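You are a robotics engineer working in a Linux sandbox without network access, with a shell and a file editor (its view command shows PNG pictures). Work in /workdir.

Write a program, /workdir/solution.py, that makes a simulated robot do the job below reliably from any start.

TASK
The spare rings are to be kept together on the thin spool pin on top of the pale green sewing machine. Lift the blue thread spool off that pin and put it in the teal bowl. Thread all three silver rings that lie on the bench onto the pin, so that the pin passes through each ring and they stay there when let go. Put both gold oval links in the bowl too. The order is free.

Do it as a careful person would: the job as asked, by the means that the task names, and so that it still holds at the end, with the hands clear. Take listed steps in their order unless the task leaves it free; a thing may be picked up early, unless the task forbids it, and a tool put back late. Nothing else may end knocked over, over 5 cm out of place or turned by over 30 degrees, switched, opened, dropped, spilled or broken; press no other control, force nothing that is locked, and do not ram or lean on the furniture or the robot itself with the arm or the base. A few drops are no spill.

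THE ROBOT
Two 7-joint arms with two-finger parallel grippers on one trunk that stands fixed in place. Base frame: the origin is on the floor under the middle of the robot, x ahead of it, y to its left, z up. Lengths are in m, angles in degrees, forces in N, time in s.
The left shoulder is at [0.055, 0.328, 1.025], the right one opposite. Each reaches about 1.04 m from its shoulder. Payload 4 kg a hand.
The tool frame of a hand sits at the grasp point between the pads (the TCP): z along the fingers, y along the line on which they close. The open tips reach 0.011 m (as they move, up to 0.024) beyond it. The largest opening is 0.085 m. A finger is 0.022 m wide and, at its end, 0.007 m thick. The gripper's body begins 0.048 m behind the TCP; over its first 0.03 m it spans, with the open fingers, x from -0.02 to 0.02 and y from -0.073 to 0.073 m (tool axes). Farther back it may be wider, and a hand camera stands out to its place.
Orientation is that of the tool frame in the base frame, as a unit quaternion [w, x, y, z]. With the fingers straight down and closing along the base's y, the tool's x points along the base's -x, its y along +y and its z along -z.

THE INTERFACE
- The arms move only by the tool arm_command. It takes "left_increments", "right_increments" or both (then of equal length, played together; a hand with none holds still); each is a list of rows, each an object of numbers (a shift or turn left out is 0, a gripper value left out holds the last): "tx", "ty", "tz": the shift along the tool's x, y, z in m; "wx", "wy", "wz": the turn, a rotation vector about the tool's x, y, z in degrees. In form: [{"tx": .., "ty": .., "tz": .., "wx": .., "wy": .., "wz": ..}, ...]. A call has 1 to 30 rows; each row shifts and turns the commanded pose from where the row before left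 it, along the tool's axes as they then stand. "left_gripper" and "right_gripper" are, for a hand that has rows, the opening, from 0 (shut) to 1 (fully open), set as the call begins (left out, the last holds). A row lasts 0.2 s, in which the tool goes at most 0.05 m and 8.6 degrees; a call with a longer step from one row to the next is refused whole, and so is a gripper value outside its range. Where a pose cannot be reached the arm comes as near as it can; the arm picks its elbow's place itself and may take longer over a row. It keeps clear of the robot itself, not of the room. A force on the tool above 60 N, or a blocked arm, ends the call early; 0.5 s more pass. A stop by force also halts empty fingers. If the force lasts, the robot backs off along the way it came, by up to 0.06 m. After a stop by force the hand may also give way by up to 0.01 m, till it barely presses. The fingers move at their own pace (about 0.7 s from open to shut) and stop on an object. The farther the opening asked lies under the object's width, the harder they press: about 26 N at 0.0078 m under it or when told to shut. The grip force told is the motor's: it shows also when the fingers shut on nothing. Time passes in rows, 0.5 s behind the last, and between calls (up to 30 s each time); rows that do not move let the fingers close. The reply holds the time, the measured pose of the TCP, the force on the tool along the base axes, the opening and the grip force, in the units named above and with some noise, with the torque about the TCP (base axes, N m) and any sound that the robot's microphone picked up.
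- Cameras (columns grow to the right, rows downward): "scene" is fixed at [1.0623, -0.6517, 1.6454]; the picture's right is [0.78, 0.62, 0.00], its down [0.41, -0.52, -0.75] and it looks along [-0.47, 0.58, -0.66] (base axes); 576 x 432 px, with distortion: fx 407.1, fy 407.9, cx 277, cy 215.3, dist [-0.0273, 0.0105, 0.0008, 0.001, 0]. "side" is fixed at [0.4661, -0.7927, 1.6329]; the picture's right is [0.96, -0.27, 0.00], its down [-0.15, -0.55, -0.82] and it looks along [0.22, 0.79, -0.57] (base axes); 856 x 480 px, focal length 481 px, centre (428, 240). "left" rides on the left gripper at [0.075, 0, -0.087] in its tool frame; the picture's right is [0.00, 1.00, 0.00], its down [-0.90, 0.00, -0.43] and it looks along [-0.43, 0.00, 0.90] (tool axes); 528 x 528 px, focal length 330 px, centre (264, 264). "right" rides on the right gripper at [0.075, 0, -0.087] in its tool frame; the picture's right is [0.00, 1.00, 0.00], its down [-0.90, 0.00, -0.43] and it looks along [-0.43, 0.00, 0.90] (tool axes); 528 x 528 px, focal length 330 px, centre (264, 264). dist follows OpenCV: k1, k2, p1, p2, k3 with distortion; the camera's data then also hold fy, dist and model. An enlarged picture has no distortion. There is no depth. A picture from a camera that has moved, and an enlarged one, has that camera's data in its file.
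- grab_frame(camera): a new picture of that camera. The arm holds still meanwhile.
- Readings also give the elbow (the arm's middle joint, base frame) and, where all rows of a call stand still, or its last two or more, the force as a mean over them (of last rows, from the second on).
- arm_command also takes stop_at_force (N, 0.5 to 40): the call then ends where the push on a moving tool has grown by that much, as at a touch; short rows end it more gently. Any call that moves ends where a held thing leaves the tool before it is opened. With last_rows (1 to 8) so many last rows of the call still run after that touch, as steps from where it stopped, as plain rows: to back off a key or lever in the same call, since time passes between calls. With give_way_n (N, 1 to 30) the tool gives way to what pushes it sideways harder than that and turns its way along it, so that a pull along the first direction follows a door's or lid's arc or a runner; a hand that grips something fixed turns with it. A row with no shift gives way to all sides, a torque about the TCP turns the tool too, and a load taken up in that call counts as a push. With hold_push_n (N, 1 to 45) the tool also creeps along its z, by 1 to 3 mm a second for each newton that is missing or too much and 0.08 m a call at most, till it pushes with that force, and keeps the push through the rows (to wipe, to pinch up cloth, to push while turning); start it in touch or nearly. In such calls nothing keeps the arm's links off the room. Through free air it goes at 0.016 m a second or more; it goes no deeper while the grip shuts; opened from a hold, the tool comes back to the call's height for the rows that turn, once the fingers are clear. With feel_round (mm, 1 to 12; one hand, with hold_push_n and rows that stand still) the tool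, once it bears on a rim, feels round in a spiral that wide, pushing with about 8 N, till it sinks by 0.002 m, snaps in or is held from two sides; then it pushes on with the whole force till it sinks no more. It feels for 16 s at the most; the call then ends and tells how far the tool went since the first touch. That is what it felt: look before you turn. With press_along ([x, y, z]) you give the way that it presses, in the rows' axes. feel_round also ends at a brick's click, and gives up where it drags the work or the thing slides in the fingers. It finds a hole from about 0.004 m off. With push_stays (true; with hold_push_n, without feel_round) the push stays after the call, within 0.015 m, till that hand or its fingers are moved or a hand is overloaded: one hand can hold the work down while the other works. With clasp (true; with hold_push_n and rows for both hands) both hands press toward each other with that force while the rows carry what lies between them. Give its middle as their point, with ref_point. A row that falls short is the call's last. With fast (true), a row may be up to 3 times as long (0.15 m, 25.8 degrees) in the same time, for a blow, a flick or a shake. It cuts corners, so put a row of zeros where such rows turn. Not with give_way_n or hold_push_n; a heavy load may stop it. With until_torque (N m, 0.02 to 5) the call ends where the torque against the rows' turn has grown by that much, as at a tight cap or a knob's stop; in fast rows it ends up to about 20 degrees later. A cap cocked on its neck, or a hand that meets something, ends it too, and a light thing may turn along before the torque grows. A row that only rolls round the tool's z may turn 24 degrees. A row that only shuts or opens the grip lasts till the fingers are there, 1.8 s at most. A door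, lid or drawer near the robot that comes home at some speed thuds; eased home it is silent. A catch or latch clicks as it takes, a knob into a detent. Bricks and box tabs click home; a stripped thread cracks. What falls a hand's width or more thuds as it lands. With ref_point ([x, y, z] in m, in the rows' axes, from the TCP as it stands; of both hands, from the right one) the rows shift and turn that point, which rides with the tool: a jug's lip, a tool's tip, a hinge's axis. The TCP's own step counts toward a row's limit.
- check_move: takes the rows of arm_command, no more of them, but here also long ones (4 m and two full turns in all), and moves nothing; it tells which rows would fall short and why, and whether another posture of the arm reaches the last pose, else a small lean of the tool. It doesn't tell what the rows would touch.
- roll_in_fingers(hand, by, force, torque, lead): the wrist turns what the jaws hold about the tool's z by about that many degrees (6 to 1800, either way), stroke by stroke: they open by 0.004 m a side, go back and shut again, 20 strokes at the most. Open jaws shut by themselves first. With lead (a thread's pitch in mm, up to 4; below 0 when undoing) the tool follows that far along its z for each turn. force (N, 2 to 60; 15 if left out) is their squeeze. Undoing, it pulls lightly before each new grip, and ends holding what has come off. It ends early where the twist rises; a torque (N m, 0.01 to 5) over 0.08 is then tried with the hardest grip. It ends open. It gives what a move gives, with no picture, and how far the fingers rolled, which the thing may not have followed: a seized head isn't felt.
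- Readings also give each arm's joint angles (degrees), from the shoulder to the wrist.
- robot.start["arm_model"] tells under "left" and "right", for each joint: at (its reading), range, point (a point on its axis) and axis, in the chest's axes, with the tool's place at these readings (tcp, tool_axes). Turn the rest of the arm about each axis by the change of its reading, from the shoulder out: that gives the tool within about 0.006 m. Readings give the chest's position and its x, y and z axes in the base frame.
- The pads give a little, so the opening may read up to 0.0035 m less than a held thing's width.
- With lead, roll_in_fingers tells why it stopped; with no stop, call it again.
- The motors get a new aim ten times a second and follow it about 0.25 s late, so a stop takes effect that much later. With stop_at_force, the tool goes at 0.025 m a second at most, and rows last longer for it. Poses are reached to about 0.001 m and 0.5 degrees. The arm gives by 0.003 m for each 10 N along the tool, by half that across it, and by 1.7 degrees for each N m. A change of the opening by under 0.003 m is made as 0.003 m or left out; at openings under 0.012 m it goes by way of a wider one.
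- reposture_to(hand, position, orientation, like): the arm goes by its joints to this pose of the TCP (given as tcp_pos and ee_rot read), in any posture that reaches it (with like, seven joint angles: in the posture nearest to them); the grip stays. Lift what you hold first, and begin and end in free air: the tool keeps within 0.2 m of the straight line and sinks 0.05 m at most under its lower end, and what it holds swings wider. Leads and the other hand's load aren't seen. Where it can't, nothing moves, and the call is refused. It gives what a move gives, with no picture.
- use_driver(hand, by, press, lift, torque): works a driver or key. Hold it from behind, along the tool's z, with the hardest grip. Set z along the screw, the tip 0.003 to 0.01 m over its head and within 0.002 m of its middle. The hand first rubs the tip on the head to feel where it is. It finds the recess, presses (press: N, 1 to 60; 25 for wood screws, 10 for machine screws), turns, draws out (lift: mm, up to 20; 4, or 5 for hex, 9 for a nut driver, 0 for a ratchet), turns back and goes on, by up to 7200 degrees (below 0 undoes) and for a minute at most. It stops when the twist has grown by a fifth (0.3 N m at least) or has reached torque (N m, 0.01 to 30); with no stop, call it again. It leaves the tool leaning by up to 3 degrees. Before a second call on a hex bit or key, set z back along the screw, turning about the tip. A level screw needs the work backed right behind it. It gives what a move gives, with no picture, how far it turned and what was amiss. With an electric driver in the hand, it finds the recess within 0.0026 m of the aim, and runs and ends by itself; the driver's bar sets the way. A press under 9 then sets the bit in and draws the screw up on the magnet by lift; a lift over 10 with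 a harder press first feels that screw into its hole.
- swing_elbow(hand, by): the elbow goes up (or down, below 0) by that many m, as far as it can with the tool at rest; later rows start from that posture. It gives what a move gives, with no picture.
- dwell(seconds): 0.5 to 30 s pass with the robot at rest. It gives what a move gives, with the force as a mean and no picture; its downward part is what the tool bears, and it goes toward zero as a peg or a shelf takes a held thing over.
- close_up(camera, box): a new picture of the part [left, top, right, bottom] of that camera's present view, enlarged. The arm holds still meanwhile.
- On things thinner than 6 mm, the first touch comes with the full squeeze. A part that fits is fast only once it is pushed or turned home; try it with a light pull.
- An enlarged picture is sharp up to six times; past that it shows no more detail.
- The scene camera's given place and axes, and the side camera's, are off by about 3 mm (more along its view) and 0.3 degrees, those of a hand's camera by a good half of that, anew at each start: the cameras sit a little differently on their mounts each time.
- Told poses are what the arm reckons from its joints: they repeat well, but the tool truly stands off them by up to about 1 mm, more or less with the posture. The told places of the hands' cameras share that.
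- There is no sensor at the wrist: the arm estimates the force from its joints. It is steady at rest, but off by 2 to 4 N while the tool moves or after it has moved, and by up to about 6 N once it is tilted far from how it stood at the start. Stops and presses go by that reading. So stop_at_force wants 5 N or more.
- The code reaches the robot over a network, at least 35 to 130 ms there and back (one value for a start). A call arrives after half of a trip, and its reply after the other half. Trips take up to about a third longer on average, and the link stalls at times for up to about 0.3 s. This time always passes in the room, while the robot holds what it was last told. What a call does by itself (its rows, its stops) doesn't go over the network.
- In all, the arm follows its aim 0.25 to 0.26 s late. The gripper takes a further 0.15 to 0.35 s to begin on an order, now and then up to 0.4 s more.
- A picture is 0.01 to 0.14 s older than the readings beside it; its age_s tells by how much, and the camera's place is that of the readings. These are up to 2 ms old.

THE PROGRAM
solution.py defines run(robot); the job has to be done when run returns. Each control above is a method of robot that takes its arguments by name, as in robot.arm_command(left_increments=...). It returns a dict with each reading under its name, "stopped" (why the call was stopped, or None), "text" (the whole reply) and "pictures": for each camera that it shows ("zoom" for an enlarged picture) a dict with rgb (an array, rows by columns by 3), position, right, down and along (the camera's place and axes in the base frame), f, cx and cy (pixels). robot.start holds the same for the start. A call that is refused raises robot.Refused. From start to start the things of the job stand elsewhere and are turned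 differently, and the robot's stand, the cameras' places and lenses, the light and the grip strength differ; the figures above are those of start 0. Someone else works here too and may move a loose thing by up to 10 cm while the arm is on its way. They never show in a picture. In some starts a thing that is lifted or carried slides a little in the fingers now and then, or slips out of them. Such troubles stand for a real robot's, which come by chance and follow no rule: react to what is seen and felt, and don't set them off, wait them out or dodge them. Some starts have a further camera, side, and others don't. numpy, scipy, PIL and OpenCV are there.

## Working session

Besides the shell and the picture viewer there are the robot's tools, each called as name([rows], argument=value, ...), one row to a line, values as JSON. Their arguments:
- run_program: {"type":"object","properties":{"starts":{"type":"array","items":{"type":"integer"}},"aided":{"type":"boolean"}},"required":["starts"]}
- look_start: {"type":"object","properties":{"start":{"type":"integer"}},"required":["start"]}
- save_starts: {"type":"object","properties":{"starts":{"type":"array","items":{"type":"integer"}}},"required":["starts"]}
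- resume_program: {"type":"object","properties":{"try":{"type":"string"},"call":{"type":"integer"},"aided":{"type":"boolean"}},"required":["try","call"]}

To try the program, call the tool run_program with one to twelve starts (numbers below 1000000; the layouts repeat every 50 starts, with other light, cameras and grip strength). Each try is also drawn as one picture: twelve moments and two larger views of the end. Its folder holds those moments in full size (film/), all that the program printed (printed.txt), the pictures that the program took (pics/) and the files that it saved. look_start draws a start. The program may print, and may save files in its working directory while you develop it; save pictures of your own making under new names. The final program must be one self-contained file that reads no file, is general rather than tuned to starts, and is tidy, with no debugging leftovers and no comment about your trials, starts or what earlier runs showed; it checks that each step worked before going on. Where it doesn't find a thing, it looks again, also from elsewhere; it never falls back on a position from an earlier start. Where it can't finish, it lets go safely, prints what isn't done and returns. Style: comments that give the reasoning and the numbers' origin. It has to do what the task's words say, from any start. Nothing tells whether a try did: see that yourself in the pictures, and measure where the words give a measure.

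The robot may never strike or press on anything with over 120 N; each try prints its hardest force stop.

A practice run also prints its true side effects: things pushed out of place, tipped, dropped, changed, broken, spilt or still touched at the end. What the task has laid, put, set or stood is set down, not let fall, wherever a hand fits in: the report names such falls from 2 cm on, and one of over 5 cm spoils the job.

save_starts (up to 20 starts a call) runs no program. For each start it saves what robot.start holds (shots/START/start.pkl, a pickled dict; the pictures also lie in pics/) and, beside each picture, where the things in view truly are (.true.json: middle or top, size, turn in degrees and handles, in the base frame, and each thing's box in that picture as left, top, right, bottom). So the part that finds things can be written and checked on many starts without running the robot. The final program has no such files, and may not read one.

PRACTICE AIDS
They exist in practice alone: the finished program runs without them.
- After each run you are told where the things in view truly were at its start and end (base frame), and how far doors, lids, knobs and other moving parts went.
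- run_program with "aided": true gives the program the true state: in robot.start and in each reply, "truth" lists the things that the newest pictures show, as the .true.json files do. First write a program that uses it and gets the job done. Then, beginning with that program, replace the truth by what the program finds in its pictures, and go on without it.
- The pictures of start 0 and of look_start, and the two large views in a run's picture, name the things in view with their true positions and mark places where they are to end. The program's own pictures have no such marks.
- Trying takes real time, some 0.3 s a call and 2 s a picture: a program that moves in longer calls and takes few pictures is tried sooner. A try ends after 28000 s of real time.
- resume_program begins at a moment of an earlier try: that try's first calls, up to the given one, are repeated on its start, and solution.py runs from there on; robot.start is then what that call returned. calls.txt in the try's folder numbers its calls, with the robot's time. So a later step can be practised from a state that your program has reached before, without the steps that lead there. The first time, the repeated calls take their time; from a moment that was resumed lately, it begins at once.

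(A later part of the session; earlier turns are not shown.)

```bash
cd /workdir; cat dev/p1_geom.py dev/p2_arm.py
```

```text
import itertools
from dataclasses import dataclass, field

import cv2
import numpy as np
from scipy import ndimage, optimize
from scipy.spatial.transform import Rotation

# ---------------------------------------------------------------------------
# The workplace. Sizes are measured ones, in m. The "site" frame has its origin
# under the spool pin, u towards the wall, v along the machine towards its
# needle; z stays the height above the floor. Where the site lies is seen anew.
# ---------------------------------------------------------------------------
BENCH_Z, BED_Z, TOP_Z, PIN_TOP_Z = 0.800, 0.850, 1.070, 1.110
BENCH_U, BENCH_V = (-0.375, 0.325), (-0.75, 0.41)
MACHINE = np.array([  # boxes as u, v and z ranges
    [-0.090, 0.090, -0.100, 0.300, BENCH_Z, BED_Z],   # bed
    [-0.060, 0.060, -0.092, 0.010, BED_Z, TOP_Z],     # pillar
    [-0.045, 0.045, 0.000, 0.292, 0.980, TOP_Z],      # arm
    [-0.048, 0.048, 0.222, 0.292, 0.925, TOP_Z]])     # head
FITTINGS = np.array([
    [-0.045, 0.045, -0.124, -0.092, 0.975, 1.065],    # hand wheel
    [-0.074, -0.060, -0.045, -0.005, 0.880, 0.920],   # start button, with room to spare
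    [-0.025, 0.030, 0.230, 0.315, BED_Z, 0.940],      # needle, foot and lifter
    [-0.003, 0.003, -0.003, 0.003, TOP_Z, PIN_TOP_Z],  # spool pin
    [0.130, 0.600, -0.450, -0.150, BENCH_Z, 0.890],   # stamp and ink pad
    [0.170, 0.600, -1.000, -0.300, 1.120, 1.700],     # drawers on the wall
    [0.320, 0.600, -2.000, 2.000, 0.000, 2.500],      # wall
    [-0.200, 0.600, 0.600, 2.000, 0.000, 2.500]])     # cabinet

RING_R, RING_WIRE = 0.018, 0.003                      # centre line and wire radius: 42 mm over all
LINK_A, LINK_B, LINK_WIRE = 0.0225, 0.0105, 0.002     # half axes of the centre line: 49 x 25 mm
SPOOL_R, SPOOL_H = 0.016, 0.045
BOWL_R, BOWL_H, BOWL_FLOOR = 0.059, 0.061, 0.007
# The middle of the bowl's wall as (radius, height); the wall is 7 mm thick.
BOWL_WALL = np.array([[0, .0035], [.018, .0035], [.031, .010], [.043, .021], [.052, .037], [.0585, .0575]])
BOWL_HALF_WALL = 0.0035

UP = np.array([0.0, 0.0, 1.0])
FULL_GAP = 0.085


def heading(degrees):
    """Level unit vectors at these angles from the base's x axis."""
    a = np.radians(degrees)
    return np.stack([np.cos(a), np.sin(a), np.zeros_like(a)], -1)


def bearing(vector):
    return np.degrees(np.arctan2(vector[..., 1], vector[..., 0]))


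def wrap(degrees, period=360.0):
    return (degrees + period / 2) % period - period / 2


def grid(*ranges):
    """Every combination of the given values, as one flat array for each range."""
    return [g.ravel().astype(float) for g in np.meshgrid(*ranges, indexing="ij")]


# A pose of a hand is five numbers: the TCP, the azimuth towards which the fingers
# lean, and their tilt from straight down. The jaws then always close along a level
# line, as things that lie flat need, and the camera rides on the upper side.
def tool_axes(azimuth, tilt):
    ahead, t = heading(np.asarray(azimuth, float)), np.radians(tilt)[..., None]
    x, z = ahead * np.cos(t) + UP * np.sin(t), ahead * np.sin(t) - UP * np.cos(t)
    return np.stack([x, np.cross(z, x), z], -1)


def pose_for(point, azimuth, tilt, in_tool=(0, 0, 0)):
    """The poses that bring the tool's point in_tool to point."""
    azimuth, tilt, _ = np.broadcast_arrays(np.asarray(azimuth, float), np.asarray(tilt, float), point[..., 0])
    offset = (tool_axes(azimuth, tilt) @ np.asarray(in_tool, float)[..., None])[..., 0]
    return np.concatenate([point - offset, azimuth[..., None], tilt[..., None]], -1)


def to_base(poses, points):
    """Points given in the tool frame, for each of the poses."""
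    axes = tool_axes(poses[..., 3], poses[..., 4])
    return poses[..., None, :3] + points @ np.swapaxes(axes, -1, -2)


def to_tool(pose, points):
    return (points - pose[:3]) @ tool_axes(pose[3], pose[4])


def shifted(poses, shift):
    moved = np.array(poses, float)
    moved[..., :3] += shift
    return moved


def backed(poses, distance):
    """The poses drawn back along the fingers."""
    return shifted(poses, -distance * tool_axes(poses[..., 3], poses[..., 4])[..., 2])


def between(start, end, step, turn):
    """Poses from start (left out) to end, at most step (m) and turn (degrees) apart."""
    change = end - start
    count = max(1, int(np.ceil(max(np.linalg.norm(change[:3]) / step, np.hypot(*change[3:]) / turn))))
    return start + change * np.linspace(0, 1, count + 1)[1:, None]


def tip_reach(gap):
    """How far the finger tips stand beyond the TCP. The fingers swing on 57.5 mm
    links, so this grows from 11 mm (open) to 24 mm (shut)."""
    return np.sqrt(0.0575 ** 2 - (gap / 2 - 0.0057) ** 2) - 0.033


def hand_balls(gap):
    """The hand at this opening as balls (x, y, z, radius) in the tool frame."""
    half, tip = gap / 2, tip_reach(gap)
    swing = np.radians(40) - np.arcsin((half - 0.0057) / 0.0575)
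    knuckle = (0.0306 + 0.0315 * np.cos(swing) + 0.0038 * np.sin(swing),
               -0.0835 + 0.0315 * np.sin(swing) - 0.0038 * np.cos(swing))
    bars = [  # (y, z) of both ends, half the bar's width along x, radius, count
        ((half + 0.004, tip - 0.004), (half + 0.004, tip - 0.034), 0.0075, 0.004, 5),   # pad
        ((half + 0.008, tip - 0.014), (half + 0.012, tip - 0.040), 0.001, 0.007, 3),    # its back
        ((half + 0.0255, tip - 0.051), knuckle, 0.007, 0.007, 6),                       # outer link
        ((half + 0.0075, tip - 0.0445), (0.0132, -0.0775), 0.013, 0.007, 4)]            # inner link
    balls = [(sx * x, sy * y, z, radius) for a, b, x, radius, count in bars
             for y, z in np.linspace(a, b, count) for sx in (-1, 1) for sy in (-1, 1)]
    balls += [(0, y, -0.080, 0.020) for y in (-0.042, -0.02, 0, 0.02, 0.042)]           # palm
    balls += [(0, 0, z, 0.042) for z in np.arange(-0.115, -0.28, -0.03)] + [(0, 0, -0.31, 0.06)]
    balls += [(0.082, 0, -0.102, 0.022), (0.056, 0, -0.115, 0.012)]                     # camera
    balls += [(0.055, y, -0.155, 0.025) for y in (-0.028, 0, 0.028)]                    # wrist housing
    balls += [(-0.045, y, z, 0.018) for y in (-0.006, 0.006) for z in (-0.096, -0.112)]  # plug box
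    return np.array(balls)


def box_distance(points, boxes):
    """Distance to the nearest of the boxes; below 0 inside one."""
    middle, half = (boxes[:, 1::2] + boxes[:, ::2]) / 2, (boxes[:, 1::2] - boxes[:, ::2]) / 2
    out = np.abs(points[..., None, :] - middle) - half
    return (np.linalg.norm(np.maximum(out, 0), axis=-1) + np.minimum(out.max(-1), 0)).min(-1)


def bowl_distance(points, foot):
    """Distance to the wall of the bowl that stands at foot, from inside or outside."""
    local = points - foot
    flat = np.stack([np.hypot(local[..., 0], local[..., 1]), local[..., 2]], -1)[..., None, :]
    start, edge = BOWL_WALL[:-1], np.diff(BOWL_WALL, axis=0)
    along = np.clip(((flat - start) * edge).sum(-1) / (edge ** 2).sum(-1), 0, 1)
    return np.linalg.norm(flat - start - along[..., None] * edge, axis=-1).min(-1) - BOWL_HALF_WALL


@dataclass(eq=False)
class Thing:
    """A ring, link or spool. Its axis is a link's length, or a spool's or ring's bore."""
    kind: str
    centre: np.ndarray
    axis: np.ndarray
    score: float = 1.0
    tried: list = field(default_factory=list)   # azimuths of grasps that missed it

    @property
    def half_height(self):
        if self.kind == "spool":
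            return SPOOL_H / 2 if abs(self.axis[2]) > 0.7 else SPOOL_R
        return RING_WIRE if self.kind == "ring" else LINK_WIRE

    @property
    def floor(self):
        return self.centre[2] - self.half_height

    @property
    def width(self):
        """As the jaws take it. The ring has twelve flats, and they find two of them."""
        return {"ring": 0.041, "link": 2 * (LINK_B + LINK_WIRE), "spool": 2 * SPOOL_R}[self.kind]

    def dislike(self, azimuth):
        """A cost for coming at it once more from a side that did not work."""
        return sum(2 * np.exp(-(wrap(azimuth - missed, 180) / 25) ** 2) for missed in self.tried)

    def balls(self):
        """Its shape as balls (x, y, z, radius)."""
        turn = np.radians(np.arange(0, 360, 30))[:, None]
        side = np.cross(self.axis, UP if abs(self.axis[2]) < 0.7 else heading(0.0))
        side /= np.linalg.norm(side)
        circle = np.cos(turn) * side + np.sin(turn) * np.cross(self.axis, side)
        if self.kind == "ring":
            points, radius = RING_R * circle, RING_WIRE
        elif self.kind == "link":
            points, radius = LINK_A * np.cos(turn) * self.axis + LINK_B * np.sin(turn) * side, LINK_WIRE
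        else:
            radius = 0.003
            points = np.vstack([(SPOOL_R - radius) * circle + end * (SPOOL_H / 2 - radius) * self.axis
                                for end in (-1, 0, 1)])
        return np.column_stack([self.centre + points, np.full(len(points), radius)])


class Site:
    """Where the machine stands, and with it the bench; and the loose things seen there."""

    def __init__(self, pin, yaw):
        self.pin, self.yaw = np.array([pin[0], pin[1], 0.0]), yaw
        self.bowl = None     # the middle of its foot
        self.things = []     # what still lies about

    @property
    def axes(self):
        return np.column_stack([heading(self.yaw), heading(self.yaw + 90), UP])

    def local(self, points):
        return (points - self.pin) @ self.axes

    def base(self, points):
        return np.asarray(points, float) @ self.axes.T + self.pin

    def inside_bench(self, points):
        """How far the points lie inside the bench's outline, seen from above."""
        u, v = np.moveaxis(self.local(points)[..., :2], -1, 0)
        return np.minimum(np.minimum(u - BENCH_U[0], BENCH_U[1] - u), np.minimum(v - BENCH_V[0], BENCH_V[1] - v))

    def on_pin(self, thing):
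        return np.linalg.norm((thing.centre - self.pin)[:2]) < 0.016 and thing.centre[2] > TOP_Z

    def in_bowl(self, thing):
        return self.bowl is not None and np.linalg.norm((thing.centre - self.bowl)[:2]) < BOWL_R - 0.01

    def clearance(self, poses, balls, floor=None, bowl=True, pin=True, avoid=()):
        """The least free room round these balls of the tool frame, for each pose.
        What lies under the height floor is left out: the fingers are to touch it."""
        points = to_base(poses, balls[:, :3])
        boxes = np.vstack([MACHINE, FITTINGS])
        boxes = boxes[(boxes[:, 5] > (floor or 0) + 1e-4) & (pin | (boxes[:, 5] != PIN_TOP_Z))]
        room = box_distance(self.local(points), boxes)
        if floor is None:
            room = np.minimum(room, points[..., 2] - BENCH_Z)
        if bowl and self.bowl is not None:
            room = np.minimum(room, bowl_distance(points, self.bowl))
        for thing in avoid:   # as an upright cylinder round it
            radius = {"ring": 0.021, "link": 0.023, "spool": 0.026}[thing.kind]
            out = np.linalg.norm((points - thing.centre)[..., :2], axis=-1) - radius
            room = np.minimum(room, np.maximum(out, points[..., 2] - thing.centre[2] - thing.half_height))
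        return (room - balls[:, 3]).min(-1)


# ---------------------------------------------------------------------------
# Moving an arm
# ---------------------------------------------------------------------------
class Setback(Exception):
    """A step did not work; the job looks again and goes on from what it sees."""


class Dropped(Setback):
    """The held thing left the fingers."""


class Arm:
    def __init__(self, robot, hand):
        self.robot, self.hand, self.reading = robot, hand, robot.start
        model = robot.start["arm_model"][hand]
        joints = np.array(model["point"]) + robot.start["chest position"]
        self.upper, self.fore = np.linalg.norm(joints[3] - joints[1]), np.linalg.norm(joints[5] - joints[3])
        self.palm = np.linalg.norm(np.array(model["tcp"]) - model["point"][5])   # wrist to TCP
        self.shoulder = np.array([*joints[0, :2], joints[1, 2]])
        self.first_axis = np.sign(model["axis"][0][2])
        self.aim = np.zeros(5)  # the commanded pose
        self.sync()
        self.gap = self.read("finger_gap")
        self.load = None        # the balls of the held thing, in the tool frame

    def read(self, name):
        return self.reading[f"{self.hand}_{name}"]

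    def measured_axes(self):
        w, x, y, z = self.read("ee_rot")
        return Rotation.from_quat([x, y, z, w]).as_matrix()

    def measured(self):
        """The pose that the arm reports."""
        axes = self.measured_axes()
        azimuth = self.aim[3] + wrap(bearing(axes[:, 1]) + 90 - self.aim[3])
        return np.array([*self.read("tcp_pos"), azimuth, np.degrees(np.arctan2(axes[2, 0], -axes[2, 2]))])

    def sync(self):
        """Rows are steps from the last command, and a stop leaves that command known
        only to 2 mm. At rest in free air the reading tells where it is."""
        self.aim, self.axes = self.measured(), self.measured_axes()

    def balls(self, gap=None):
        hand = hand_balls(self.gap if gap is None else gap)
        return hand if self.load is None else np.vstack([hand, self.load])

    def facing(self, point):
        """The azimuth of a point as seen from the shoulder."""
        return bearing(np.asarray(point)[..., :3] - self.shoulder)

    def triangle(self, poses):
        """Shoulder to wrist, and the angles from upright of upper arm and forearm, elbow up."""
        wrist = backed(poses, self.palm)[..., :3] - self.shoulder
        span = np.linalg.norm(wrist, axis=-1)
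        line = np.arccos(wrist[..., 2] / span)

        def corner(near, far):
            return np.arccos(np.clip((near ** 2 + span ** 2 - far ** 2) / (2 * near * span), -1, 1))
        return wrist, line - corner(self.upper, self.fore), line + corner(self.fore, self.upper)

    def strain(self, poses):
        """0 for a pose that the arm takes with ease, 1 at the edge of what it can do."""
        wrist, _, fore = self.triangle(poses)
        span, plane = np.linalg.norm(wrist, axis=-1), bearing(wrist)
        forearm = heading(plane) * np.sin(fore)[..., None] + UP * np.cos(fore)[..., None]
        fingers = tool_axes(poses[..., 3], poses[..., 4])[..., 2]
        bend = np.degrees(np.arccos(np.clip((forearm * fingers).sum(-1), -1, 1)))
        return np.maximum.reduce([
            np.zeros_like(span),
            1 - (self.upper + self.fore - 0.006 - span) / 0.06,   # elbow 14 degrees short of straight
            1 - (span - 0.275) / 0.08,                            # elbow 7 degrees short of its stop
            1 - (np.hypot(wrist[..., 0], wrist[..., 1]) - 0.12) / 0.08,   # wrist over the shoulder
            1 - (110 - bend) / 15,                                # the wrist bends 117 degrees
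            1 - (140 - np.abs(poses[..., 3] - plane)) / 60])      # the hand rolls 175 degrees

    def take_posture(self, pose):
        """Go by the joints into the working posture: elbow up, camera on top, and
        the three rolling joints at the middle of their range."""
        wrist, upper, fore = self.triangle(pose)
        upper, fore = np.degrees([upper, fore])
        like = [self.first_axis * bearing(wrist), upper, 0, fore - upper, 0, 180 - pose[4] - fore, 0]
        x, y, z, w = Rotation.from_matrix(tool_axes(pose[3], pose[4])).as_quat()
        try:
            self.reading = self.robot.reposture_to(hand=self.hand, position=pose[:3].tolist(), like=[
                float(angle) for angle in like], orientation=[float(c) for c in (w, x, y, z)])
        except self.robot.Refused as refusal:
            raise Setback(f"the {self.hand} arm cannot take its posture: {refusal}")
        self.aim, self.axes = pose.copy(), tool_axes(pose[3], pose[4])
        self.check_arrival(pose)

    def check_arrival(self, pose):
        now = self.measured()
        if self.reading["stopped"] or np.linalg.norm(now[:3] - pose[:3]) > 0.008 or np.abs(now - pose)[3:].max() > 3:
            self.sync()
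            raise Setback(f"the {self.hand} arm did not get there ({self.reading['stopped']})")

    def play(self, poses, **options):
        """One call through up to 30 poses. Says whether it ran to its end."""
        rows, last, axes = [], self.aim, self.axes
        for pose in poses:
            new_axes = tool_axes(pose[3], pose[4])
            step = [*(pose - last)[:3] @ axes, *Rotation.from_matrix(axes.T @ new_axes).as_rotvec(degrees=True)]
            rows.append({name: float(value) for name, value in zip(("tx", "ty", "tz", "wx", "wy", "wz"), step)})
            last, axes = pose, new_axes
        try:
            self.reading = self.robot.arm_command(**{f"{self.hand}_increments": rows}, **options)
        except self.robot.Refused as refusal:
            raise Setback(f"the {self.hand} arm refuses a move: {refusal}")
        self.aim, self.axes = last.copy(), axes
        if self.reading["stopped"]:
            self.sync()
        if self.load is not None and ("left the tool" in (self.reading["stopped"] or "")
                                      or self.read("finger_gap") < 0.003):
            self.load = None
            raise Dropped("it left the fingers")
        return not self.reading["stopped"]

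    def gripper(self, gap):
        """The option of arm_command that sets this opening."""
        self.gap = gap
        return {f"{self.hand}_gripper": float(np.clip(gap / FULL_GAP, 0, 1))}

    def move(self, *stations, step=0.03, **options):
        """Through the stations along straight lines, at step m and 6 degrees a row at most."""
        poses = np.vstack([between(a, b, step, 6.0) for a, b in zip((self.aim, *stations), stations)])
        for part in np.array_split(poses, int(np.ceil(len(poses) / 30))):
            self.play(part, **options)
            self.check_arrival(part[-1])

    def feel(self, goal, step=0.003):
        """Creep towards goal. Says whether something was touched on the way."""
        poses = between(self.aim, goal, step, 2.0)
        parts = np.array_split(poses, int(np.ceil(len(poses) / 30)))
        return not all(self.play(part, stop_at_force=6) for part in parts)

    def set_gap(self, gap):
        """Set the fingers, which lets go of what they hold. Gives the opening reached."""
        self.load, before = None, self.read("finger_gap")
        options = self.gripper(gap)
        for _ in range(3):   # until they stand; the gripper may begin late
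            self.play([self.aim], **options)
            self.gap = self.read("finger_gap")
            if abs(self.gap - gap) < 0.002 or (abs(self.gap - before) > 0.003 and self.read("grip_force") > 10):
                break
        return self.gap

    def route(self, site, goal, shun=None):
        """The shortest free way to goal with at most two stations between. These lie
        above and in front of its two ends, where the bench is open."""
        start, balls = self.aim, self.balls()
        ends = np.array([start, goal])
        # 25 mm of room, but near an end no more than there is at that end.
        end_room = np.minimum(site.clearance(ends, balls), 0.025) - 0.002
        allowed = max(1.0, self.strain(ends).max() + 0.02)
        front = -heading(site.yaw)

        def stations(end, other):
            heights = sorted({end[2], end[2] + 0.04, end[2] + 0.09, max(other[2], end[2]), 1.0, 1.17, 1.23})
            return [np.array([*(end[:3] + back * front)[:2], z, *(end[3:] + share * (other - end)[3:])])
                    for z in heights if z >= min(end[2], other[2])
                    for back in (0, 0.06, 0.12, 0.2) for share in (0, 0.5, 1)]

        def length(a, b):
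            return np.linalg.norm((b - a)[:3]) + 0.001 * np.hypot(*(b - a)[3:])

        known = {}

        def leg_cost(a, b):
            key = a.tobytes() + b.tobytes()
            if key not in known:
                poses = between(a, b, 0.012, 5.0)
                away = np.linalg.norm(poses[:, None, :3] - ends[:, :3], axis=-1)
                need = np.minimum(0.025, (end_room + 0.2 * away).min(1))
                free = self.strain(poses).max() <= allowed and (site.clearance(poses, balls) >= need).all()
                risk = shun(poses).mean() if free and shun else 0
                known[key] = length(a, b) * (1 + 3 * risk) if free else np.inf
            return known[key]

        ways = [[start, goal]] + [[start, a, b, goal] for a in stations(start, goal) for b in stations(goal, start)]
        lengths = [sum(length(a, b) for a, b in zip(way, way[1:])) + 0.005 * len(way) for way in ways]
        best, best_cost = None, np.inf
        for index in np.argsort(lengths):
            if lengths[index] >= best_cost:
                break
            way, cost = ways[index], 0.005 * len(ways[index])
            for leg in (0, -2, 1)[:len(way) - 1]:   # the outer legs are shared by many ways
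                cost += leg_cost(way[leg], way[leg + 1]) if cost < best_cost else 0
            if cost < best_cost:
                best, best_cost = way, cost
        if best is None:
            raise Setback(f"no free way for the {self.hand} hand")
        return [b for a, b in zip(best, best[1:]) if length(a, b) > 1e-6] or [goal]

    def travel(self, site, goal, gap=None, shun=None):
        """Go to goal by a free way, and set the empty fingers meanwhile."""
        options = {} if gap is None else self.gripper(gap)
        self.move(*self.route(site, goal, shun), step=0.04 if self.load is None else 0.025, **options)
```

```bash
cd /workdir; cat dev/p3_plan.py dev/p4_truth.py dev/p5_job.py
```

```text
# ---------------------------------------------------------------------------
# Choosing grasps and releases. Candidates are scored by a cost without unit:
# about 1 for each thing that is a little awkward, infinite for what cannot be.
# ---------------------------------------------------------------------------
SPOOL_LIFT = PIN_TOP_Z - TOP_Z + 0.012
LET_GO = 0.010   # the jaws open by this much to release


@dataclass
class Grasp:
    arm: Arm
    pose: np.ndarray    # with the jaws shut on the thing
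    width: float        # of the thing between them
    opening: float      # of the jaws on the way there
    cost: float
    drag_to: np.ndarray = None   # where the hand draws the thing, if it is not to be lifted


def look_pose(poses):
    """Where the hand stops for a close look before a grasp: the thing shows just
    above the finger tips, and these are still higher than the bowl's rim."""
    return shifted(backed(poses, 0.07), 0.035 * UP)


def crowding(room):
    """A cost that grows as the free room falls under 15 mm."""
    return np.where(room < 0.002, np.inf, 4 * np.clip(1 - room / 0.015, 0, 1) ** 2)


def effort(arm, *pose_sets):
    """A cost for the hardest of the poses."""
    strain = np.max([arm.strain(poses) for poses in pose_sets], axis=0)
    return np.where(strain > 0.9, np.inf, strain ** 2)


def threading_poses(site, arm, centre, bore):
    """For a ring with this centre and bore in the tool frame: the poses over the pin
    and down on the machine, and the cost, for the best lean of the hand. The pin is
    too far away to be reached from above, so the hand leans about as it did when it
    took the ring."""
    azimuth, tilt = grid(arm.facing(site.pin) + np.arange(-30, 31, 10), np.arange(10, 76, 2))
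    slant = np.arccos(np.abs(tool_axes(azimuth, tilt) @ bore)[:, 2].clip(0, 1))
    half = (RING_WIRE + RING_R * np.sin(slant))[:, None]
    over = pose_for(site.pin + UP * (PIN_TOP_Z + 0.008 + half), azimuth, tilt, centre)
    down = pose_for(site.pin + UP * (TOP_Z + half), azimuth, tilt, centre)
    hand = hand_balls(0.055)
    cost = (effort(arm, over, down) + (np.degrees(slant) / 25) ** 2 + ((azimuth - arm.facing(site.pin)) / 40) ** 2
            + crowding(site.clearance(down, hand[hand[:, 2] < -0.015], pin=False)) / 2)
    best = np.argmin(cost)
    return over[best], down[best], cost[best]


def bowl_release(site, arm, load, gap):
    """The pose in which the hand lets go of this load in the bowl, and the cost. The
    knuckles are as wide as the bowl, so the more the hand leans, the less deep it gets."""
    tilt, ahead = grid(np.arange(0, 51, 5), (-0.006, 0, 0.006, 0.012))
    height = np.arange(0.060, 0.004, -0.002)
    poses = pose_for(ahead[:, None] * heading(0.0) + height[:, None, None] * UP, 0 * tilt, tilt, load[:, :3].mean(0))

    def room(balls):
        return (bowl_distance(to_base(poses, balls[:, :3]), np.zeros(3)) - balls[:, 3]).min(-1)
    # 5 mm for the hand, as the bowl is 3 mm out of round and is seen to 2 mm.
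    depth = np.cumprod((room(hand_balls(gap)) > 0.005) & (room(load) > 0), axis=0).sum(0) - 1
    lean, azimuth = grid(np.flatnonzero(depth >= 0), arm.facing(site.bowl) + np.arange(-90, 91, 15))
    lean = lean.astype(int)
    reach, _, z, _, tilt = poses[depth[lean], lean].T
    poses = np.column_stack([site.bowl + heading(azimuth) * reach[:, None] + UP * z[:, None], azimuth, tilt])
    cost = (effort(arm, poses, backed(poses, 0.09))
            + crowding(site.clearance(poses, hand_balls(gap), floor=BENCH_Z, bowl=False))
            + ((height[depth[lean]] - BOWL_FLOOR) / 0.02) ** 2 + (tilt / 40) ** 2
            + ((azimuth - arm.facing(site.bowl)) / 90) ** 2)
    best = np.argmin(cost)
    return poses[best], cost[best]


def held_balls(thing, pose):
    balls = thing.balls()
    return np.column_stack([to_tool(pose, balls[:, :3]), balls[:, 3]])


def grasp_pose(thing, azimuth, tilt, width):
    """The poses that shut the jaws to this width on a thing."""
    if thing.kind == "spool":   # a little above its middle, so that the tips clear what it rests on
        return pose_for(thing.centre + 0.005 * UP, azimuth, tilt, (0, 0, 0.010))
    # Upright fingers only catch the upper slope of a thin wire and squeeze it out.
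    # Leaning, with the corners of the tips on the surface, they get at its widest part.
    corner = thing.centre - thing.half_height * UP + 0.0015 * heading(azimuth)
    return pose_for(corner, azimuth, tilt, (-0.011, 0, tip_reach(width)))


def approach_room(site, thing, poses, gap):
    """The free room round the hand on its way down to a thing."""
    others = [other for other in site.things if other is not thing and gap > 0]
    return np.min([site.clearance(poses + share * (look_pose(poses) - poses), hand_balls(gap),
                                  floor=thing.floor, avoid=others) for share in (0, 0.15, 0.5, 1)], axis=0)


def grasps_of_lying(site, arm, thing):
    """Grasps on a thing that lies or stands on a surface, the best first."""
    facing = arm.facing(thing.centre)
    # A link is held from 30 degrees of tilt on, the thicker ring also with less.
    least, best = {"link": (32, 44), "ring": (20, 44), "spool": (0, 15)}[thing.kind]
    tilts = np.arange(least, 57, 4)
    if abs(thing.axis[2]) > 0.7:   # round from above
        ways = [(thing.width, facing + np.arange(-130, 131, 10), np.zeros(27))]
    else:   # across its length, where it settles in the jaws by itself
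        half_turn, skew = grid((0, 180), np.arange(-20, 21, 5))
        along = bearing(thing.axis) + half_turn + skew
        ways = [(thing.width, along, (skew / 12) ** 2)]
        if thing.kind == "spool":   # or by its flat ends
            ways.append((SPOOL_H, along + 90, 1 + (skew / 8) ** 2))
    grasps = []
    for width, azimuths, costs in ways:
        azimuth, tilt = grid(facing + wrap(azimuths - facing), tilts)
        poses = grasp_pose(thing, azimuth, tilt, width)
        cost = (np.repeat(costs, len(tilts)) + effort(arm, poses, look_pose(poses))
                + ((tilt - best) / 15) ** 2 + ((azimuth - facing) / 100) ** 2 + thing.dislike(azimuth))
        poses, cost = poses[np.isfinite(cost)], cost[np.isfinite(cost)]
        for spare, extra in ((0.016, 0), (0.009, 1)):   # 8 mm a side, in a tight place 4.5
            total = cost + extra + crowding(approach_room(site, thing, poses, width + spare))
            grasps += [Grasp(arm, pose, width, width + spare, c) for pose, c in zip(poses, total) if np.isfinite(c)]
    return sorted(grasps, key=lambda grasp: grasp.cost)


def grasps_on_pin(site, arm, spool):
    """The same for the spool on its pin, which has to come straight up by the pin's length."""
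    facing = arm.facing(spool.centre)
    azimuth, tilt = grid(facing + np.arange(-30, 31, 10), np.arange(20, 81, 2))
    poses, opening = grasp_pose(spool, azimuth, tilt, spool.width), spool.width + 0.024
    cost = (effort(arm, poses, shifted(poses, SPOOL_LIFT * UP)) + (tilt / 70) ** 2 + ((azimuth - facing) / 40) ** 2
            + crowding(site.clearance(poses, hand_balls(opening), pin=False)) / 2)
    return [Grasp(arm, poses[i], spool.width, opening, cost[i]) for i in np.argsort(cost) if np.isfinite(cost[i])]


def choose_grasp(site, arms, thing):
    """The best grasp of any of the arms, counting what it takes to put the thing away."""
    best = None
    for arm in arms:
        tilts = set()   # the tilt settles how the thing sits in the hand, so each is followed up once
        for grasp in (grasps_on_pin if site.on_pin(thing) else grasps_of_lying)(site, arm, thing):
            if best and grasp.cost >= best.cost:
                break
            if grasp.pose[4] in tilts:
                continue
            tilts.add(grasp.pose[4])
            if thing.kind == "ring":
                bore = to_tool(grasp.pose, grasp.pose[:3] + UP)
                grasp.cost += threading_poses(site, arm, to_tool(grasp.pose, thing.centre), bore)[-1]
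            else:
                grasp.cost += bowl_release(site, arm, held_balls(thing, grasp.pose), grasp.width + LET_GO)[-1]
            if grasp.cost < (best.cost if best else np.inf):
                best = grasp
    return best


def choose_drag(site, arms, thing):
    """For a ring or link that is too hemmed in to be lifted: the shut fingers, which
    need less room, reach into its hole and draw it out into the open."""
    options = []
    for arm in arms:
        azimuth, tilt = grid(arm.facing(thing.centre) + np.arange(-120, 121, 15), (16, 24, 32, 44))
        poses = grasp_pose(thing, azimuth, tilt, 0)
        cost = (effort(arm, poses, look_pose(poses)) + crowding(approach_room(site, thing, poses, 0))
                + ((azimuth - arm.facing(thing.centre)) / 100) ** 2 + thing.dislike(azimuth))
        if thing.kind == "link":   # the two tips side by side fit best along its length
            cost += np.cos(np.radians(azimuth - bearing(thing.axis))) ** 2
        options.append(Grasp(arm, poses[np.argmin(cost)], 0, 0, cost.min()))
    drag = min(options, key=lambda option: option.cost)
    others = [other for other in site.things if other is not thing]
    direction, distance = grid(np.arange(0, 360, 15), (0.05, 0.08, 0.11, 0.14))
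    shift = distance[:, None] * heading(direction)
    way = drag.pose + np.linspace(0, 1, 9)[:, None, None] * np.pad(shift, ((0, 0), (0, 2)))
    balls = np.vstack([hand_balls(0), held_balls(thing, drag.pose)])
    room = site.clearance(way, balls, floor=thing.floor, avoid=others)
    free = (room.min(0) >= min(room[0, 0], 0.006) - 0.001) & (site.inside_bench(thing.centre + shift) > 0.04)
    # The farther it ends from everything, up to a hand's width, the more ways there are to lift it.
    space = site.clearance(pose_for(thing.centre + shift + 0.03 * UP, 0, 0), np.zeros((1, 4)), floor=thing.floor)
    cost = np.where(free, effort(drag.arm, *way) + distance / 0.1 + np.clip(0.09 - space, 0, 1) / 0.012, np.inf)
    drag.drag_to = way[-1, np.argmin(cost)]
    return drag if np.isfinite(drag.cost + cost.min()) else None


import json, time
np.set_printoptions(precision=4, suppress=True, linewidth=170)
KINDS = {'harness ring': 'ring', 'hook link': 'link', 'thread spool': 'spool'}


class Eyes:
    def __init__(self, robot):
        self.robot, self.log = robot, []

    def note(self, r, camera, tag, arm):
        p = r['pictures'].get('zoom') or r['pictures'][camera]
        self.log.append(dict(tag=tag, camera=camera, zoom='zoom' in r['pictures'], position=list(map(float, p['position'])), truth=r['truth'], aim=None if arm is None else arm.measured().tolist(), gap=None if arm is None else arm.gap))
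        json.dump(self.log, open('shots.json', 'w'), default=str)

    def shot(self, camera, tag, arm=None):
        r = self.robot.grab_frame(camera=camera)
        self.note(r, camera, tag, arm)
        self.pic = r['pictures'][camera]
        return r['truth']

    def zoom(self, arm, point, radius, tag):
        c = self.pic; d = point - np.array(c['position']); z = d @ c['along']
        u, v, r = c['cx'] + c['f'] * (d @ c['right']) / z, c['cy'] + c['f'] * (d @ c['down']) / z, c['f'] * radius / z
        self.note(self.robot.close_up(camera=arm.hand, box=[int(max(0, u - r)), int(max(0, v - r)), int(min(528, u + r)), int(min(528, v + r))]), arm.hand, tag, arm)

    def site(self):
        T = self.robot.start['truth']
        P = [x for x in T if x['name'] == 'spool pin'][0]
        return Site(P['top'], P['yaw'] + 90)

    def things(self, T):
        out = []
        for x in T:
            k = KINDS.get(x['name'])
            if k and 'centre' in x:
                lying = k == 'link' or (k == 'spool' and x['foot_top_z'][1] - x['foot_top_z'][0] < 0.038)
                t = Thing(k, np.array(x['centre'], float), heading(float(x['yaw'])) if lying else UP)
                t.raw = x
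                out.append(t)
        return out

    def look(self, site, arm, tag):
        T = self.shot(arm.hand, tag, arm)
        if not T: print('   NO TRUTH')
        for x in T:
            if x['name'] == 'bowl' and 'centre' in x:
                b = np.array([*x['centre'][:2], BENCH_Z])
                if site.bowl is not None and np.linalg.norm(b - site.bowl) > 0.003: print('   BOWL MOVED', site.bowl, b)
                site.bowl = b
        return self.things(T)


# ---------------------------------------------------------------------------
# The job
# ---------------------------------------------------------------------------
WANTED = {"link": 2, "spool": 1, "ring": 3}


class Job:
    def __init__(self, robot):
        self.robot, self.eyes = robot, Eyes(robot)
        self.arms = [Arm(robot, "left"), Arm(robot, "right")]
        self.done = dict.fromkeys(WANTED, 0)
        self.site = None

    def say(self, arm, tag):
        print(f'  {tag}: t {arm.reading["time"]:.1f} {arm.hand}', arm.measured(), 'gap', arm.read("finger_gap"), 'F', arm.read("ft_force"), 'q', arm.read("joint angles"), (arm.reading["stopped"] or "")[:60])

    def parking(self, arm):
        azimuth = 35 * np.sign(arm.shoulder[1])
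        return np.array([*(arm.shoulder + 0.38 * heading(azimuth))[:2], 1.19, azimuth, 25])

    def take_over(self, arm):
        """Park the other arm, so that this one has the bench to itself."""
        for other in self.arms:
            if other is not arm and np.linalg.norm((other.aim - self.parking(other))[:3]) > 0.02:
                other.travel(self.site, self.parking(other))

    def prepare(self):
        for arm in self.arms:
            arm.move(shifted(arm.aim, 0.07 * UP))
            arm.take_posture(self.parking(arm))
        self.site = self.eyes.site()

    def survey(self):
        site, found = self.site, []
        for v in (-0.2, 0.2):
            point = site.base([-0.30, v, 1.15])
            pose = pose_for(point, site.yaw, 30.0)
            arm = min(self.arms, key=lambda arm: arm.strain(pose) + abs(wrap(arm.facing(point) - site.yaw)) / 90)
            self.take_over(arm)
            arm.travel(site, pose, gap=FULL_GAP)
            for thing in self.eyes.look(site, arm, 'survey'):
                if not any(np.linalg.norm(thing.centre - other.centre) < 0.004 for other in found):
                    found.append(thing)
        for thing in found:
            for old in site.things:
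                if old.kind == thing.kind and np.linalg.norm(old.centre - thing.centre) < 0.02:
                    thing.tried = old.tried
        site.things = [thing for thing in found if not self.is_home(thing)]
        print('SURVEY', [(t.kind, t.centre) for t in site.things])

    def is_home(self, thing):
        return self.site.on_pin(thing) if thing.kind == "ring" else self.site.in_bowl(thing)

    def approach(self, thing):
        """Bring a hand before the thing and see it from there; follow it if it was moved."""
        site = self.site
        for _ in range(4):
            grasp = choose_grasp(site, self.arms, thing)
            if thing.kind != "spool" and (grasp is None or grasp.cost > 4.5):
                grasp = choose_drag(site, self.arms, thing) or grasp
            if grasp is None:
                raise Setback(f"no grasp for the {thing.kind}")
            arm = grasp.arm
            print('GRASP', thing.kind, thing.centre, arm.hand, grasp.pose, 'open %.3f cost %.1f' % (grasp.opening, grasp.cost), grasp.drag_to)
            self.take_over(arm)
            arm.travel(site, look_pose(grasp.pose), gap=grasp.opening)
            self.say(arm, 'look')
            bowl = site.bowl.copy()
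            seen = [t for t in self.eyes.look(site, arm, 'pre ' + thing.kind) if t.kind == thing.kind and not self.is_home(t)]
            if not seen:
                raise Setback(f"the {thing.kind} is gone")
            others = [t for t in site.things if t is not thing]
            seen = [t for t in seen if all(np.linalg.norm(t.centre - o.centre) > 0.005 for o in others)] or seen
            new = min(seen, key=lambda t: np.linalg.norm(t.centre - thing.centre))
            shift = new.centre - thing.centre
            turn = wrap(bearing(new.axis) - bearing(thing.axis), 180)
            thing.centre, thing.axis = new.centre, new.axis
            if np.linalg.norm(shift) < 0.006 and abs(turn) < 10 and np.linalg.norm(bowl - site.bowl) < 0.006:
                grasp.pose = shifted(grasp.pose, shift * [1, 1, 0])
                if site.on_pin(thing): self.eyes.zoom(arm, thing.centre, 0.05, 'pre spool zoom')
                return grasp
            print('   MOVED', shift, turn)
        raise Setback(f"the {thing.kind} keeps moving")

    def set_down_tips(self, arm, pose):
        """Onto the surface, aiming 1.5 mm into it: the arm gives by about that much for 2 N."""
        arm.move(shifted(pose, 0.008 * UP), step=0.02)
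        arm.sync()
        arm.move(shifted(pose, -0.0015 * UP), step=0.004)

    def drag(self, thing, drag):
        arm = drag.arm
        self.set_down_tips(arm, drag.pose)
        self.say(arm, 'drag from')
        arm.move(shifted(drag.drag_to, -0.0005 * UP), step=0.008)
        self.say(arm, 'drag to')
        arm.move(shifted(drag.drag_to, 0.012 * UP), look_pose(drag.drag_to), step=0.012)
        seen = [t for t in self.eyes.look(self.site, arm, 'dragged') if t.kind == thing.kind]
        new = min(seen, key=lambda t: np.linalg.norm(t.centre - drag.drag_to[:3]))
        print('   dragged', thing.centre, new.centre, new.raw['yaw'])
        thing.centre, thing.axis = new.centre, new.axis

    def pick(self, thing, grasp):
        site, arm, pose = self.site, grasp.arm, grasp.pose
        thing.tried.append(pose[3])
        if thing.kind == "spool":
            arm.move(backed(pose, 0.04), step=0.02)
            arm.sync()
            arm.move(pose, step=0.01)
        else:
            self.set_down_tips(arm, pose)
        gap = arm.set_gap(0)
        self.say(arm, 'shut')
        print('   off', (arm.measured() - pose)[:3] * 1000)
        if not grasp.width - 0.004 < gap < grasp.width + 0.003:
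            arm.set_gap(grasp.opening)
            arm.move(look_pose(pose))
            raise Setback(f"the jaws shut to {gap * 1000:.0f} mm on the {thing.kind}")
        arm.load = held_balls(thing, pose)
        site.things.remove(thing)
        if site.on_pin(thing):
            arm.move(shifted(pose, SPOOL_LIFT * UP), step=0.008)
        else:
            arm.move(shifted(pose, 0.015 * UP), look_pose(pose), step=0.015)

    def report(self, arm, thing, tag):
        seen = [t for t in self.eyes.look(self.site, arm, tag + ' ' + thing.kind) if t.kind == thing.kind]
        if seen:
            t = min(seen, key=lambda t: np.linalg.norm(t.centre - arm.aim[:3]))
            print('   ' + tag, 'slid' if arm.load is not None else '', (to_tool(arm.measured(), t.centre) - arm.load[:, :3].mean(0)) * 1000 if arm.load is not None else '', 'at', t.centre, 'tilt', t.raw.get('tilt'), t.raw.get('foot_top_z'), 'yaw', t.raw.get('yaw'))
            return t

    def shun(self, thing):
        """A thing is not carried over the bench's edge, and a ring not over the bowl."""
        def risk(poses):
            near_bowl = np.linalg.norm((poses[:, :3] - self.site.bowl)[:, :2], axis=1) < BOWL_R + 0.04
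            return np.clip(1 - self.site.inside_bench(poses[:, :3]) / 0.08, 0, 2) + near_bowl * (thing.kind == "ring")
        return risk

    def into_bowl(self, arm, thing):
        site = self.site
        for _ in range(3):
            bowl = site.bowl.copy()
            pose, cost = bowl_release(site, arm, arm.load, arm.gap + LET_GO)
            arm.travel(site, backed(pose, 0.085), shun=self.shun(thing))
            self.say(arm, 'over bowl')
            self.report(arm, thing, 'over bowl')
            if np.linalg.norm(site.bowl - bowl) < 0.01:
                break
        pose = shifted(pose, site.bowl - bowl)
        arm.move(backed(pose, 0.03), step=0.015)
        if arm.feel(pose):
            self.say(arm, 'touched in bowl')
        arm.set_gap(arm.gap + LET_GO)
        arm.move(backed(pose, 0.085), step=0.015)
        self.report(arm, thing, 'after bowl')

    def onto_pin(self, arm, thing, pose):
        site = self.site
        centre, bore = to_tool(pose, thing.centre), to_tool(pose, pose[:3] + UP)
        over, down, cost = threading_poses(site, arm, centre, bore)
        arm.travel(site, over, shun=self.shun(thing))
        self.say(arm, 'over pin')
        t = self.report(arm, thing, 'over pin')
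        self.eyes.zoom(arm, site.pin + UP * 1.10, 0.05, 'over pin zoom')
        if t is not None and np.linalg.norm(to_tool(arm.measured(), t.centre) - centre) > 0.003:
            over, down, cost = threading_poses(site, arm, to_tool(arm.measured(), t.centre), bore)
            arm.move(over, step=0.01)
        touched = arm.feel(down, step=0.004)
        self.say(arm, 'down')
        print('   stack %.4f' % (arm.measured()[2] - down[2]), touched)
        arm.set_gap(arm.gap + 0.014)
        up = shifted(arm.aim, 0.006 * UP)
        arm.move(up, shifted(backed(up, 0.06), 0.03 * UP), step=0.012)
        self.report(arm, thing, 'after pin')
        self.eyes.zoom(arm, site.pin + UP * 1.085, 0.05, 'after pin zoom')

    def work(self):
        self.prepare()
        self.survey()
        for _ in range(14):
            todo = sorted(self.site.things, key=lambda thing: (list(WANTED).index(thing.kind), len(thing.tried)))
            if not todo:
                break
            thing = todo[0]
            try:
                grasp = self.approach(thing)
                if grasp.drag_to is not None:
                    self.drag(thing, grasp)
                    continue
                self.pick(thing, grasp)
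                if thing.kind == "ring":
                    self.onto_pin(grasp.arm, thing, grasp.pose)
                else:
                    self.into_bowl(grasp.arm, thing)
                self.done[thing.kind] += 1
            except Setback as setback:
                print('SETBACK', thing.kind, setback)
                for arm in self.arms:
                    self.say(arm, 'state')
                    if arm.load is not None: print('STILL HELD'); return
                if 'no grasp' in str(setback):
                    self.site.things.remove(thing); continue
                self.survey()
        self.take_over(None)
        print('DONE', self.done)


def run(robot):
    Job(robot).work()
```

```bash
cd /workdir; cat runs/013_start0/printed.txt | cut -c1-260 | tail -70; ls runs/013_start0
```

```text
  state: t 33.9 left [ 0.371   0.5482  1.1903 34.9044 25.1389] gap 0.0852 F [-0.9, -0.5, -2.4] q [-34.7, -8.8, 0.7, 93.3, -0.2, 70.4, 0.6] 
  state: t 47.6 right [ 0.5317 -0.0162  0.9099 56.878  43.9067] gap 0.0411 F [1.3, -0.7, -2.0] q [-11.2, 37.9, -45.8, 116.0, -26.6, -2.1, 64.8] 
SURVEY [('spool', array([ 0.885, -0.05 ,  1.092])), ('ring', array([ 0.874, -0.283,  0.803])), ('ring', array([ 0.623, -0.192,  0.803])), ('ring', array([ 0.764, -0.273,  0.803])), ('link', array([ 0.572, -0.058,  0.802])), ('link', array([0.677, 0.199, 0.802]
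GRASP link [ 0.572 -0.058  0.802] right [ 0.5674 -0.0612  0.8255 35.     40.    ] open 0.041 cost 0.6 None
  look: t 67.0 right [ 0.5304 -0.0874  0.9132 34.7088 39.8774] gap 0.0411 F [1.5, 0.8, -1.0] q [3.4, 25.0, -25.2, 123.6, -26.0, -6.6, 38.9] 
  shut: t 71.2 right [ 0.568  -0.0611  0.8258 34.7343 40.0123] gap 0.0248 F [2.3, 0.9, 1.4] q [6.1, 41.8, -25.4, 119.2, -22.0, -19.2, 38.5] 
   off [0.5565 0.0905 0.2703]
  over bowl: t 80.2 right [ 0.5416  0.1515  0.9255 44.9463 14.8987] gap 0.0248 F [1.6, 0.4, -0.5] q [53.9, 46.3, 19.6, 62.2, -17.1, 59.0, 10.0] 
   over bowl slid [-0.7131  0.6418 -0.3627] at [0.538 0.147 0.902] tilt 25 [0.89, 0.914] yaw 45.0
   after bowl   at [0.555 0.165 0.806] tilt 0 [0.804, 0.808] yaw 46.0
GRASP link [0.677 0.199 0.802] right [ 0.6752  0.1982  0.8263 24.     32.    ] open 0.041 cost 1.6 None
  look: t 89.3 right [ 0.6413  0.1847  0.9205 24.1544 31.9501] gap 0.0411 F [1.5, 0.8, -0.4] q [58.6, 52.6, 29.7, 59.9, -18.1, 41.5, -11.4] 
  shut: t 93.5 right [ 0.6756  0.198   0.8263 23.7709 32.0237] gap 0.0245 F [1.4, 1.9, 1.2] q [55.1, 63.4, 27.4, 54.0, -19.5, 36.2, -12.2] 
   off [ 0.3729 -0.2107  0.0359]
  over bowl: t 97.8 right [ 0.5478  0.1574  0.9269 44.8377 10.0339] gap 0.0245 F [1.7, 0.4, -0.7] q [52.0, 51.4, 19.0, 50.2, -16.3, 70.5, 7.8] 
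   over bowl slid [-0.5729  1.1538 -0.4351] at [0.543 0.151 0.904] tilt 22 [0.892, 0.915] yaw 51.0
   after bowl   at [0.553 0.166 0.811] tilt 0 [0.808, 0.813] yaw 59.0
GRASP spool [ 0.885 -0.05   1.092] left [  0.8765  -0.0461   1.1004 -24.7452  70.    ] open 0.056 cost 2.3 None
  look: t 119.2 left [  0.8175  -0.0175   1.16   -24.7745  70.0143] gap 0.0564 F [-4.4, 2.1, -0.6] q [14.4, 37.1, -18.5, 72.6, 85.1, 7.9, -76.3] 
  shut: t 124.7 left [  0.8764  -0.0454   1.1006 -24.8662  70.0002] gap 0.0316 F [-5.4, 1.5, 0.3] q [17.2, 48.8, -16.6, 60.9, 87.2, 7.4, -76.7] 
   off [-0.0659  0.6666  0.1798]
  over bowl: t 131.9 left [  0.5539   0.1689   0.9274 -18.3155   5.0903] gap 0.0316 F [-1.7, 0.4, -1.8] q [-11.1, 40.7, -50.9, 86.4, 35.6, 64.1, -27.9] 
   over bowl slid [-0.4339  0.1813  0.2818] at [0.55  0.17  0.915] tilt 65 [0.886, 0.944] yaw -97.0
  touched in bowl: t 136.2 left [  0.5611   0.1658   0.8452 -18.3155   5.0903] gap 0.0316 F [0.0, -0.7, 1.7] q [-8.3, 47.2, -45.8, 90.9, 41.4, 54.3, -32.4] stopped in row 10 (left hand): the force on the tool changed
   after bowl   at [0.55  0.175 0.826] tilt 71 [0.802, 0.851] yaw -105.0
GRASP ring [ 0.874 -0.283  0.803] right [ 0.8661 -0.2835  0.8233  3.2909 48.    ] open 0.057 cost 0.2 None
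  look: t 148.3 right [ 0.8118 -0.289   0.9053  3.1645 47.8067] gap 0.0571 F [2.0, 1.9, -0.4] q [1.8, 44.2, -1.7, 88.7, -37.1, -0.8, 37.7] 
  shut: t 153.5 right [ 0.8661 -0.283   0.8232  2.979  48.0511] gap 0.0417 F [2.1, 1.0, 1.5] q [1.7, 57.5, -3.0, 77.3, -35.4, -3.4, 37.1] 
   off [-0.0061  0.4539 -0.072 ]
  over pin: t 163.1 right [ 0.8759 -0.0507  1.1418 18.8401 54.0063] gap 0.0411 F [1.5, 2.1, -1.1] q [26.9, 45.5, 22.4, 45.3, -25.6, 38.1, 12.3] 
   over pin slid [-0.975  -0.2626 -2.2497] at [ 0.883 -0.048  1.123] tilt 5 [1.118, 1.128] yaw -63.0
  down: t 166.3 right [ 0.8766 -0.0517  1.0935 18.6965 53.8974] gap 0.0411 F [0.9, 1.6, 0.2] q [26.7, 46.1, 19.7, 52.7, -26.5, 30.0, 15.3] 
   stack -0.0007 False
   after pin   at [ 0.884 -0.05   1.073] tilt 1 [1.069, 1.076] yaw -65.0
GRASP ring [ 0.623 -0.192  0.803] right [ 0.6168 -0.1913  0.8239 -6.2443 44.    ] open 0.057 cost 0.2 None
  look: t 173.3 right [ 0.568  -0.1854  0.9091 -6.2588 43.9968] gap 0.0556 F [1.6, 1.4, -0.7] q [62.2, 30.7, 44.5, 125.5, -25.2, -6.8, -9.3] 
  shut: t 177.7 right [ 0.6168 -0.1916  0.8238 -6.3232 44.2437] gap 0.0411 F [0.2, 1.8, 2.6] q [44.1, 43.1, 26.8, 120.6, -20.4, -18.9, -14.8] 
   off [ 0.0235 -0.281  -0.0715]
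SETBACK ring it left the fingers
  state: t 143.6 left [ 0.3709  0.5478  1.1896 35.1163 25.2562] gap 0.0417 F [-1.4, -0.5, -1.5] q [-77.8, -10.1, -32.7, 92.7, -9.8, 71.0, 10.3] 
  state: t 182.5 right [ 0.6889 -0.1222  1.0364 -6.3649 43.9946] gap 0.0184 F [1.2, 2.1, -2.1] q [65.2, 37.2, 60.8, 90.3, -25.7, 29.0, -10.8] stopped in row 8 (right hand): the held thing left the tool;
SURVEY [('ring', array([ 0.675, -0.119,  0.803])), ('ring', array([ 0.764, -0.273,  0.803]))]
GRASP ring [ 0.675 -0.119  0.803] right [ 0.6675 -0.1216  0.8233 18.9227 48.    ] open 0.057 cost 0.2 None
  look: t 199.9 right [ 0.6184 -0.1389  0.905  18.6874 47.8955] gap 0.0571 F [1.4, 1.9, -1.2] q [17.1, 30.1, -2.1, 121.4, -2.0, -19.4, 2.3] 
  shut: t 204.5 right [ 0.6671 -0.1219  0.8236 19.3389 48.3584] gap 0.0405 F [1.2, 1.6, 2.6] q [17.4, 45.1, -1.8, 113.8, -1.2, -27.3, 2.6] 
   off [-0.4204 -0.3359  0.328 ]
  over pin: t 211.6 right [ 0.874  -0.0506  1.142  18.7793 53.7959] gap 0.0405 F [1.9, 1.2, -1.6] q [20.9, 44.7, 5.5, 45.2, -6.0, 36.4, 3.1] 
   over pin slid [0.2817 1.0796 1.4517] at [ 0.885 -0.048  1.122] tilt 6 [1.117, 1.128] yaw 36.0
  down: t 214.8 right [ 0.8746 -0.0511  1.0982 18.8449 54.3693] gap 0.0405 F [3.0, 2.2, 2.7] q [20.8, 45.1, 4.7, 52.7, -6.1, 28.1, 3.8] 
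   stack 0.0040 False
   after pin   at [ 0.885 -0.048  1.079] tilt 1 [1.075, 1.082] yaw 35.0
GRASP ring [ 0.764 -0.273  0.803] right [ 0.7561 -0.2736  0.8233  4.6134 48.    ] open 0.057 cost 0.2 None
  look: t 222.0 right [ 0.7038 -0.2779  0.9062  4.5844 48.4436] gap 0.0571 F [0.0, 1.0, -1.2] q [4.7, 34.4, 0.2, 111.4, -0.3, -14.3, 0.6] 
  shut: t 226.7 right [ 0.7549 -0.2732  0.8233  4.6674 48.2064] gap 0.0408 F [0.5, 1.3, 1.2] q [4.2, 48.3, -0.4, 102.7, 0.2, -19.3, 0.2] 
   off [-1.2187  0.436   0.028 ]
SETBACK ring it left the fingers
  state: t 194.9 left [ 0.371   0.5479  1.1893 35.0848 25.3291] gap 0.0852 F [-1.4, -1.1, -1.2] q [-78.3, -10.3, -33.0, 92.8, -10.1, 70.9, 10.6] 
  state: t 233.5 right [ 0.8124 -0.0564  1.1664 11.6527 50.9834] gap 0.0231 F [1.5, 0.6, -1.5] q [25.2, 36.2, 4.0, 54.2, 10.0, 39.7, -16.2] stopped in row 17 (right hand): the held thing left the tool
SURVEY [('ring', array([0.588, 0.111, 0.803]))]
GRASP ring [0.588 0.111 0.803] right [  0.5919   0.1041   0.8233 119.8621  48.    ] open 0.057 cost 1.3 None
  look: t 253.2 right [  0.6184   0.0593   0.9048 120.0096  47.8285] gap 0.0571 F [1.3, -0.4, -1.2] q [19.6, 68.6, 15.4, 33.9, -59.4, 95.9, 111.4] 
  shut: t 258.7 right [  0.592    0.1034   0.8236 119.9903  48.0875] gap 0.0417 F [0.5, -0.8, 0.7] q [24.5, 71.8, 15.2, 42.6, -61.4, 86.2, 118.0] 
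   off [ 0.063  -0.7429  0.328 ]
SETBACK ring it left the fingers
  state: t 247.0 left [ 0.3706  0.5487  1.1905 35.298  25.3138] gap 0.0852 F [-1.2, -0.9, -1.7] q [-80.0, -10.4, -34.0, 92.6, -10.6, 71.2, 11.1] 
  state: t 262.2 right [  0.6464   0.0412   0.942  105.0554  48.9037] gap 0.0204 F [1.4, 0.8, -1.1] q [18.7, 59.9, 17.3, 47.9, -63.6, 86.6, 108.2] stopped in row 3 (right hand): the held thing left the tool;
   NO TRUTH
   NO TRUTH
SURVEY []
DONE {'link': 2, 'spool': 1, 'ring': 2}
calls.txt
film
film.png
pics
printed.txt
shots.json
solution.py
```

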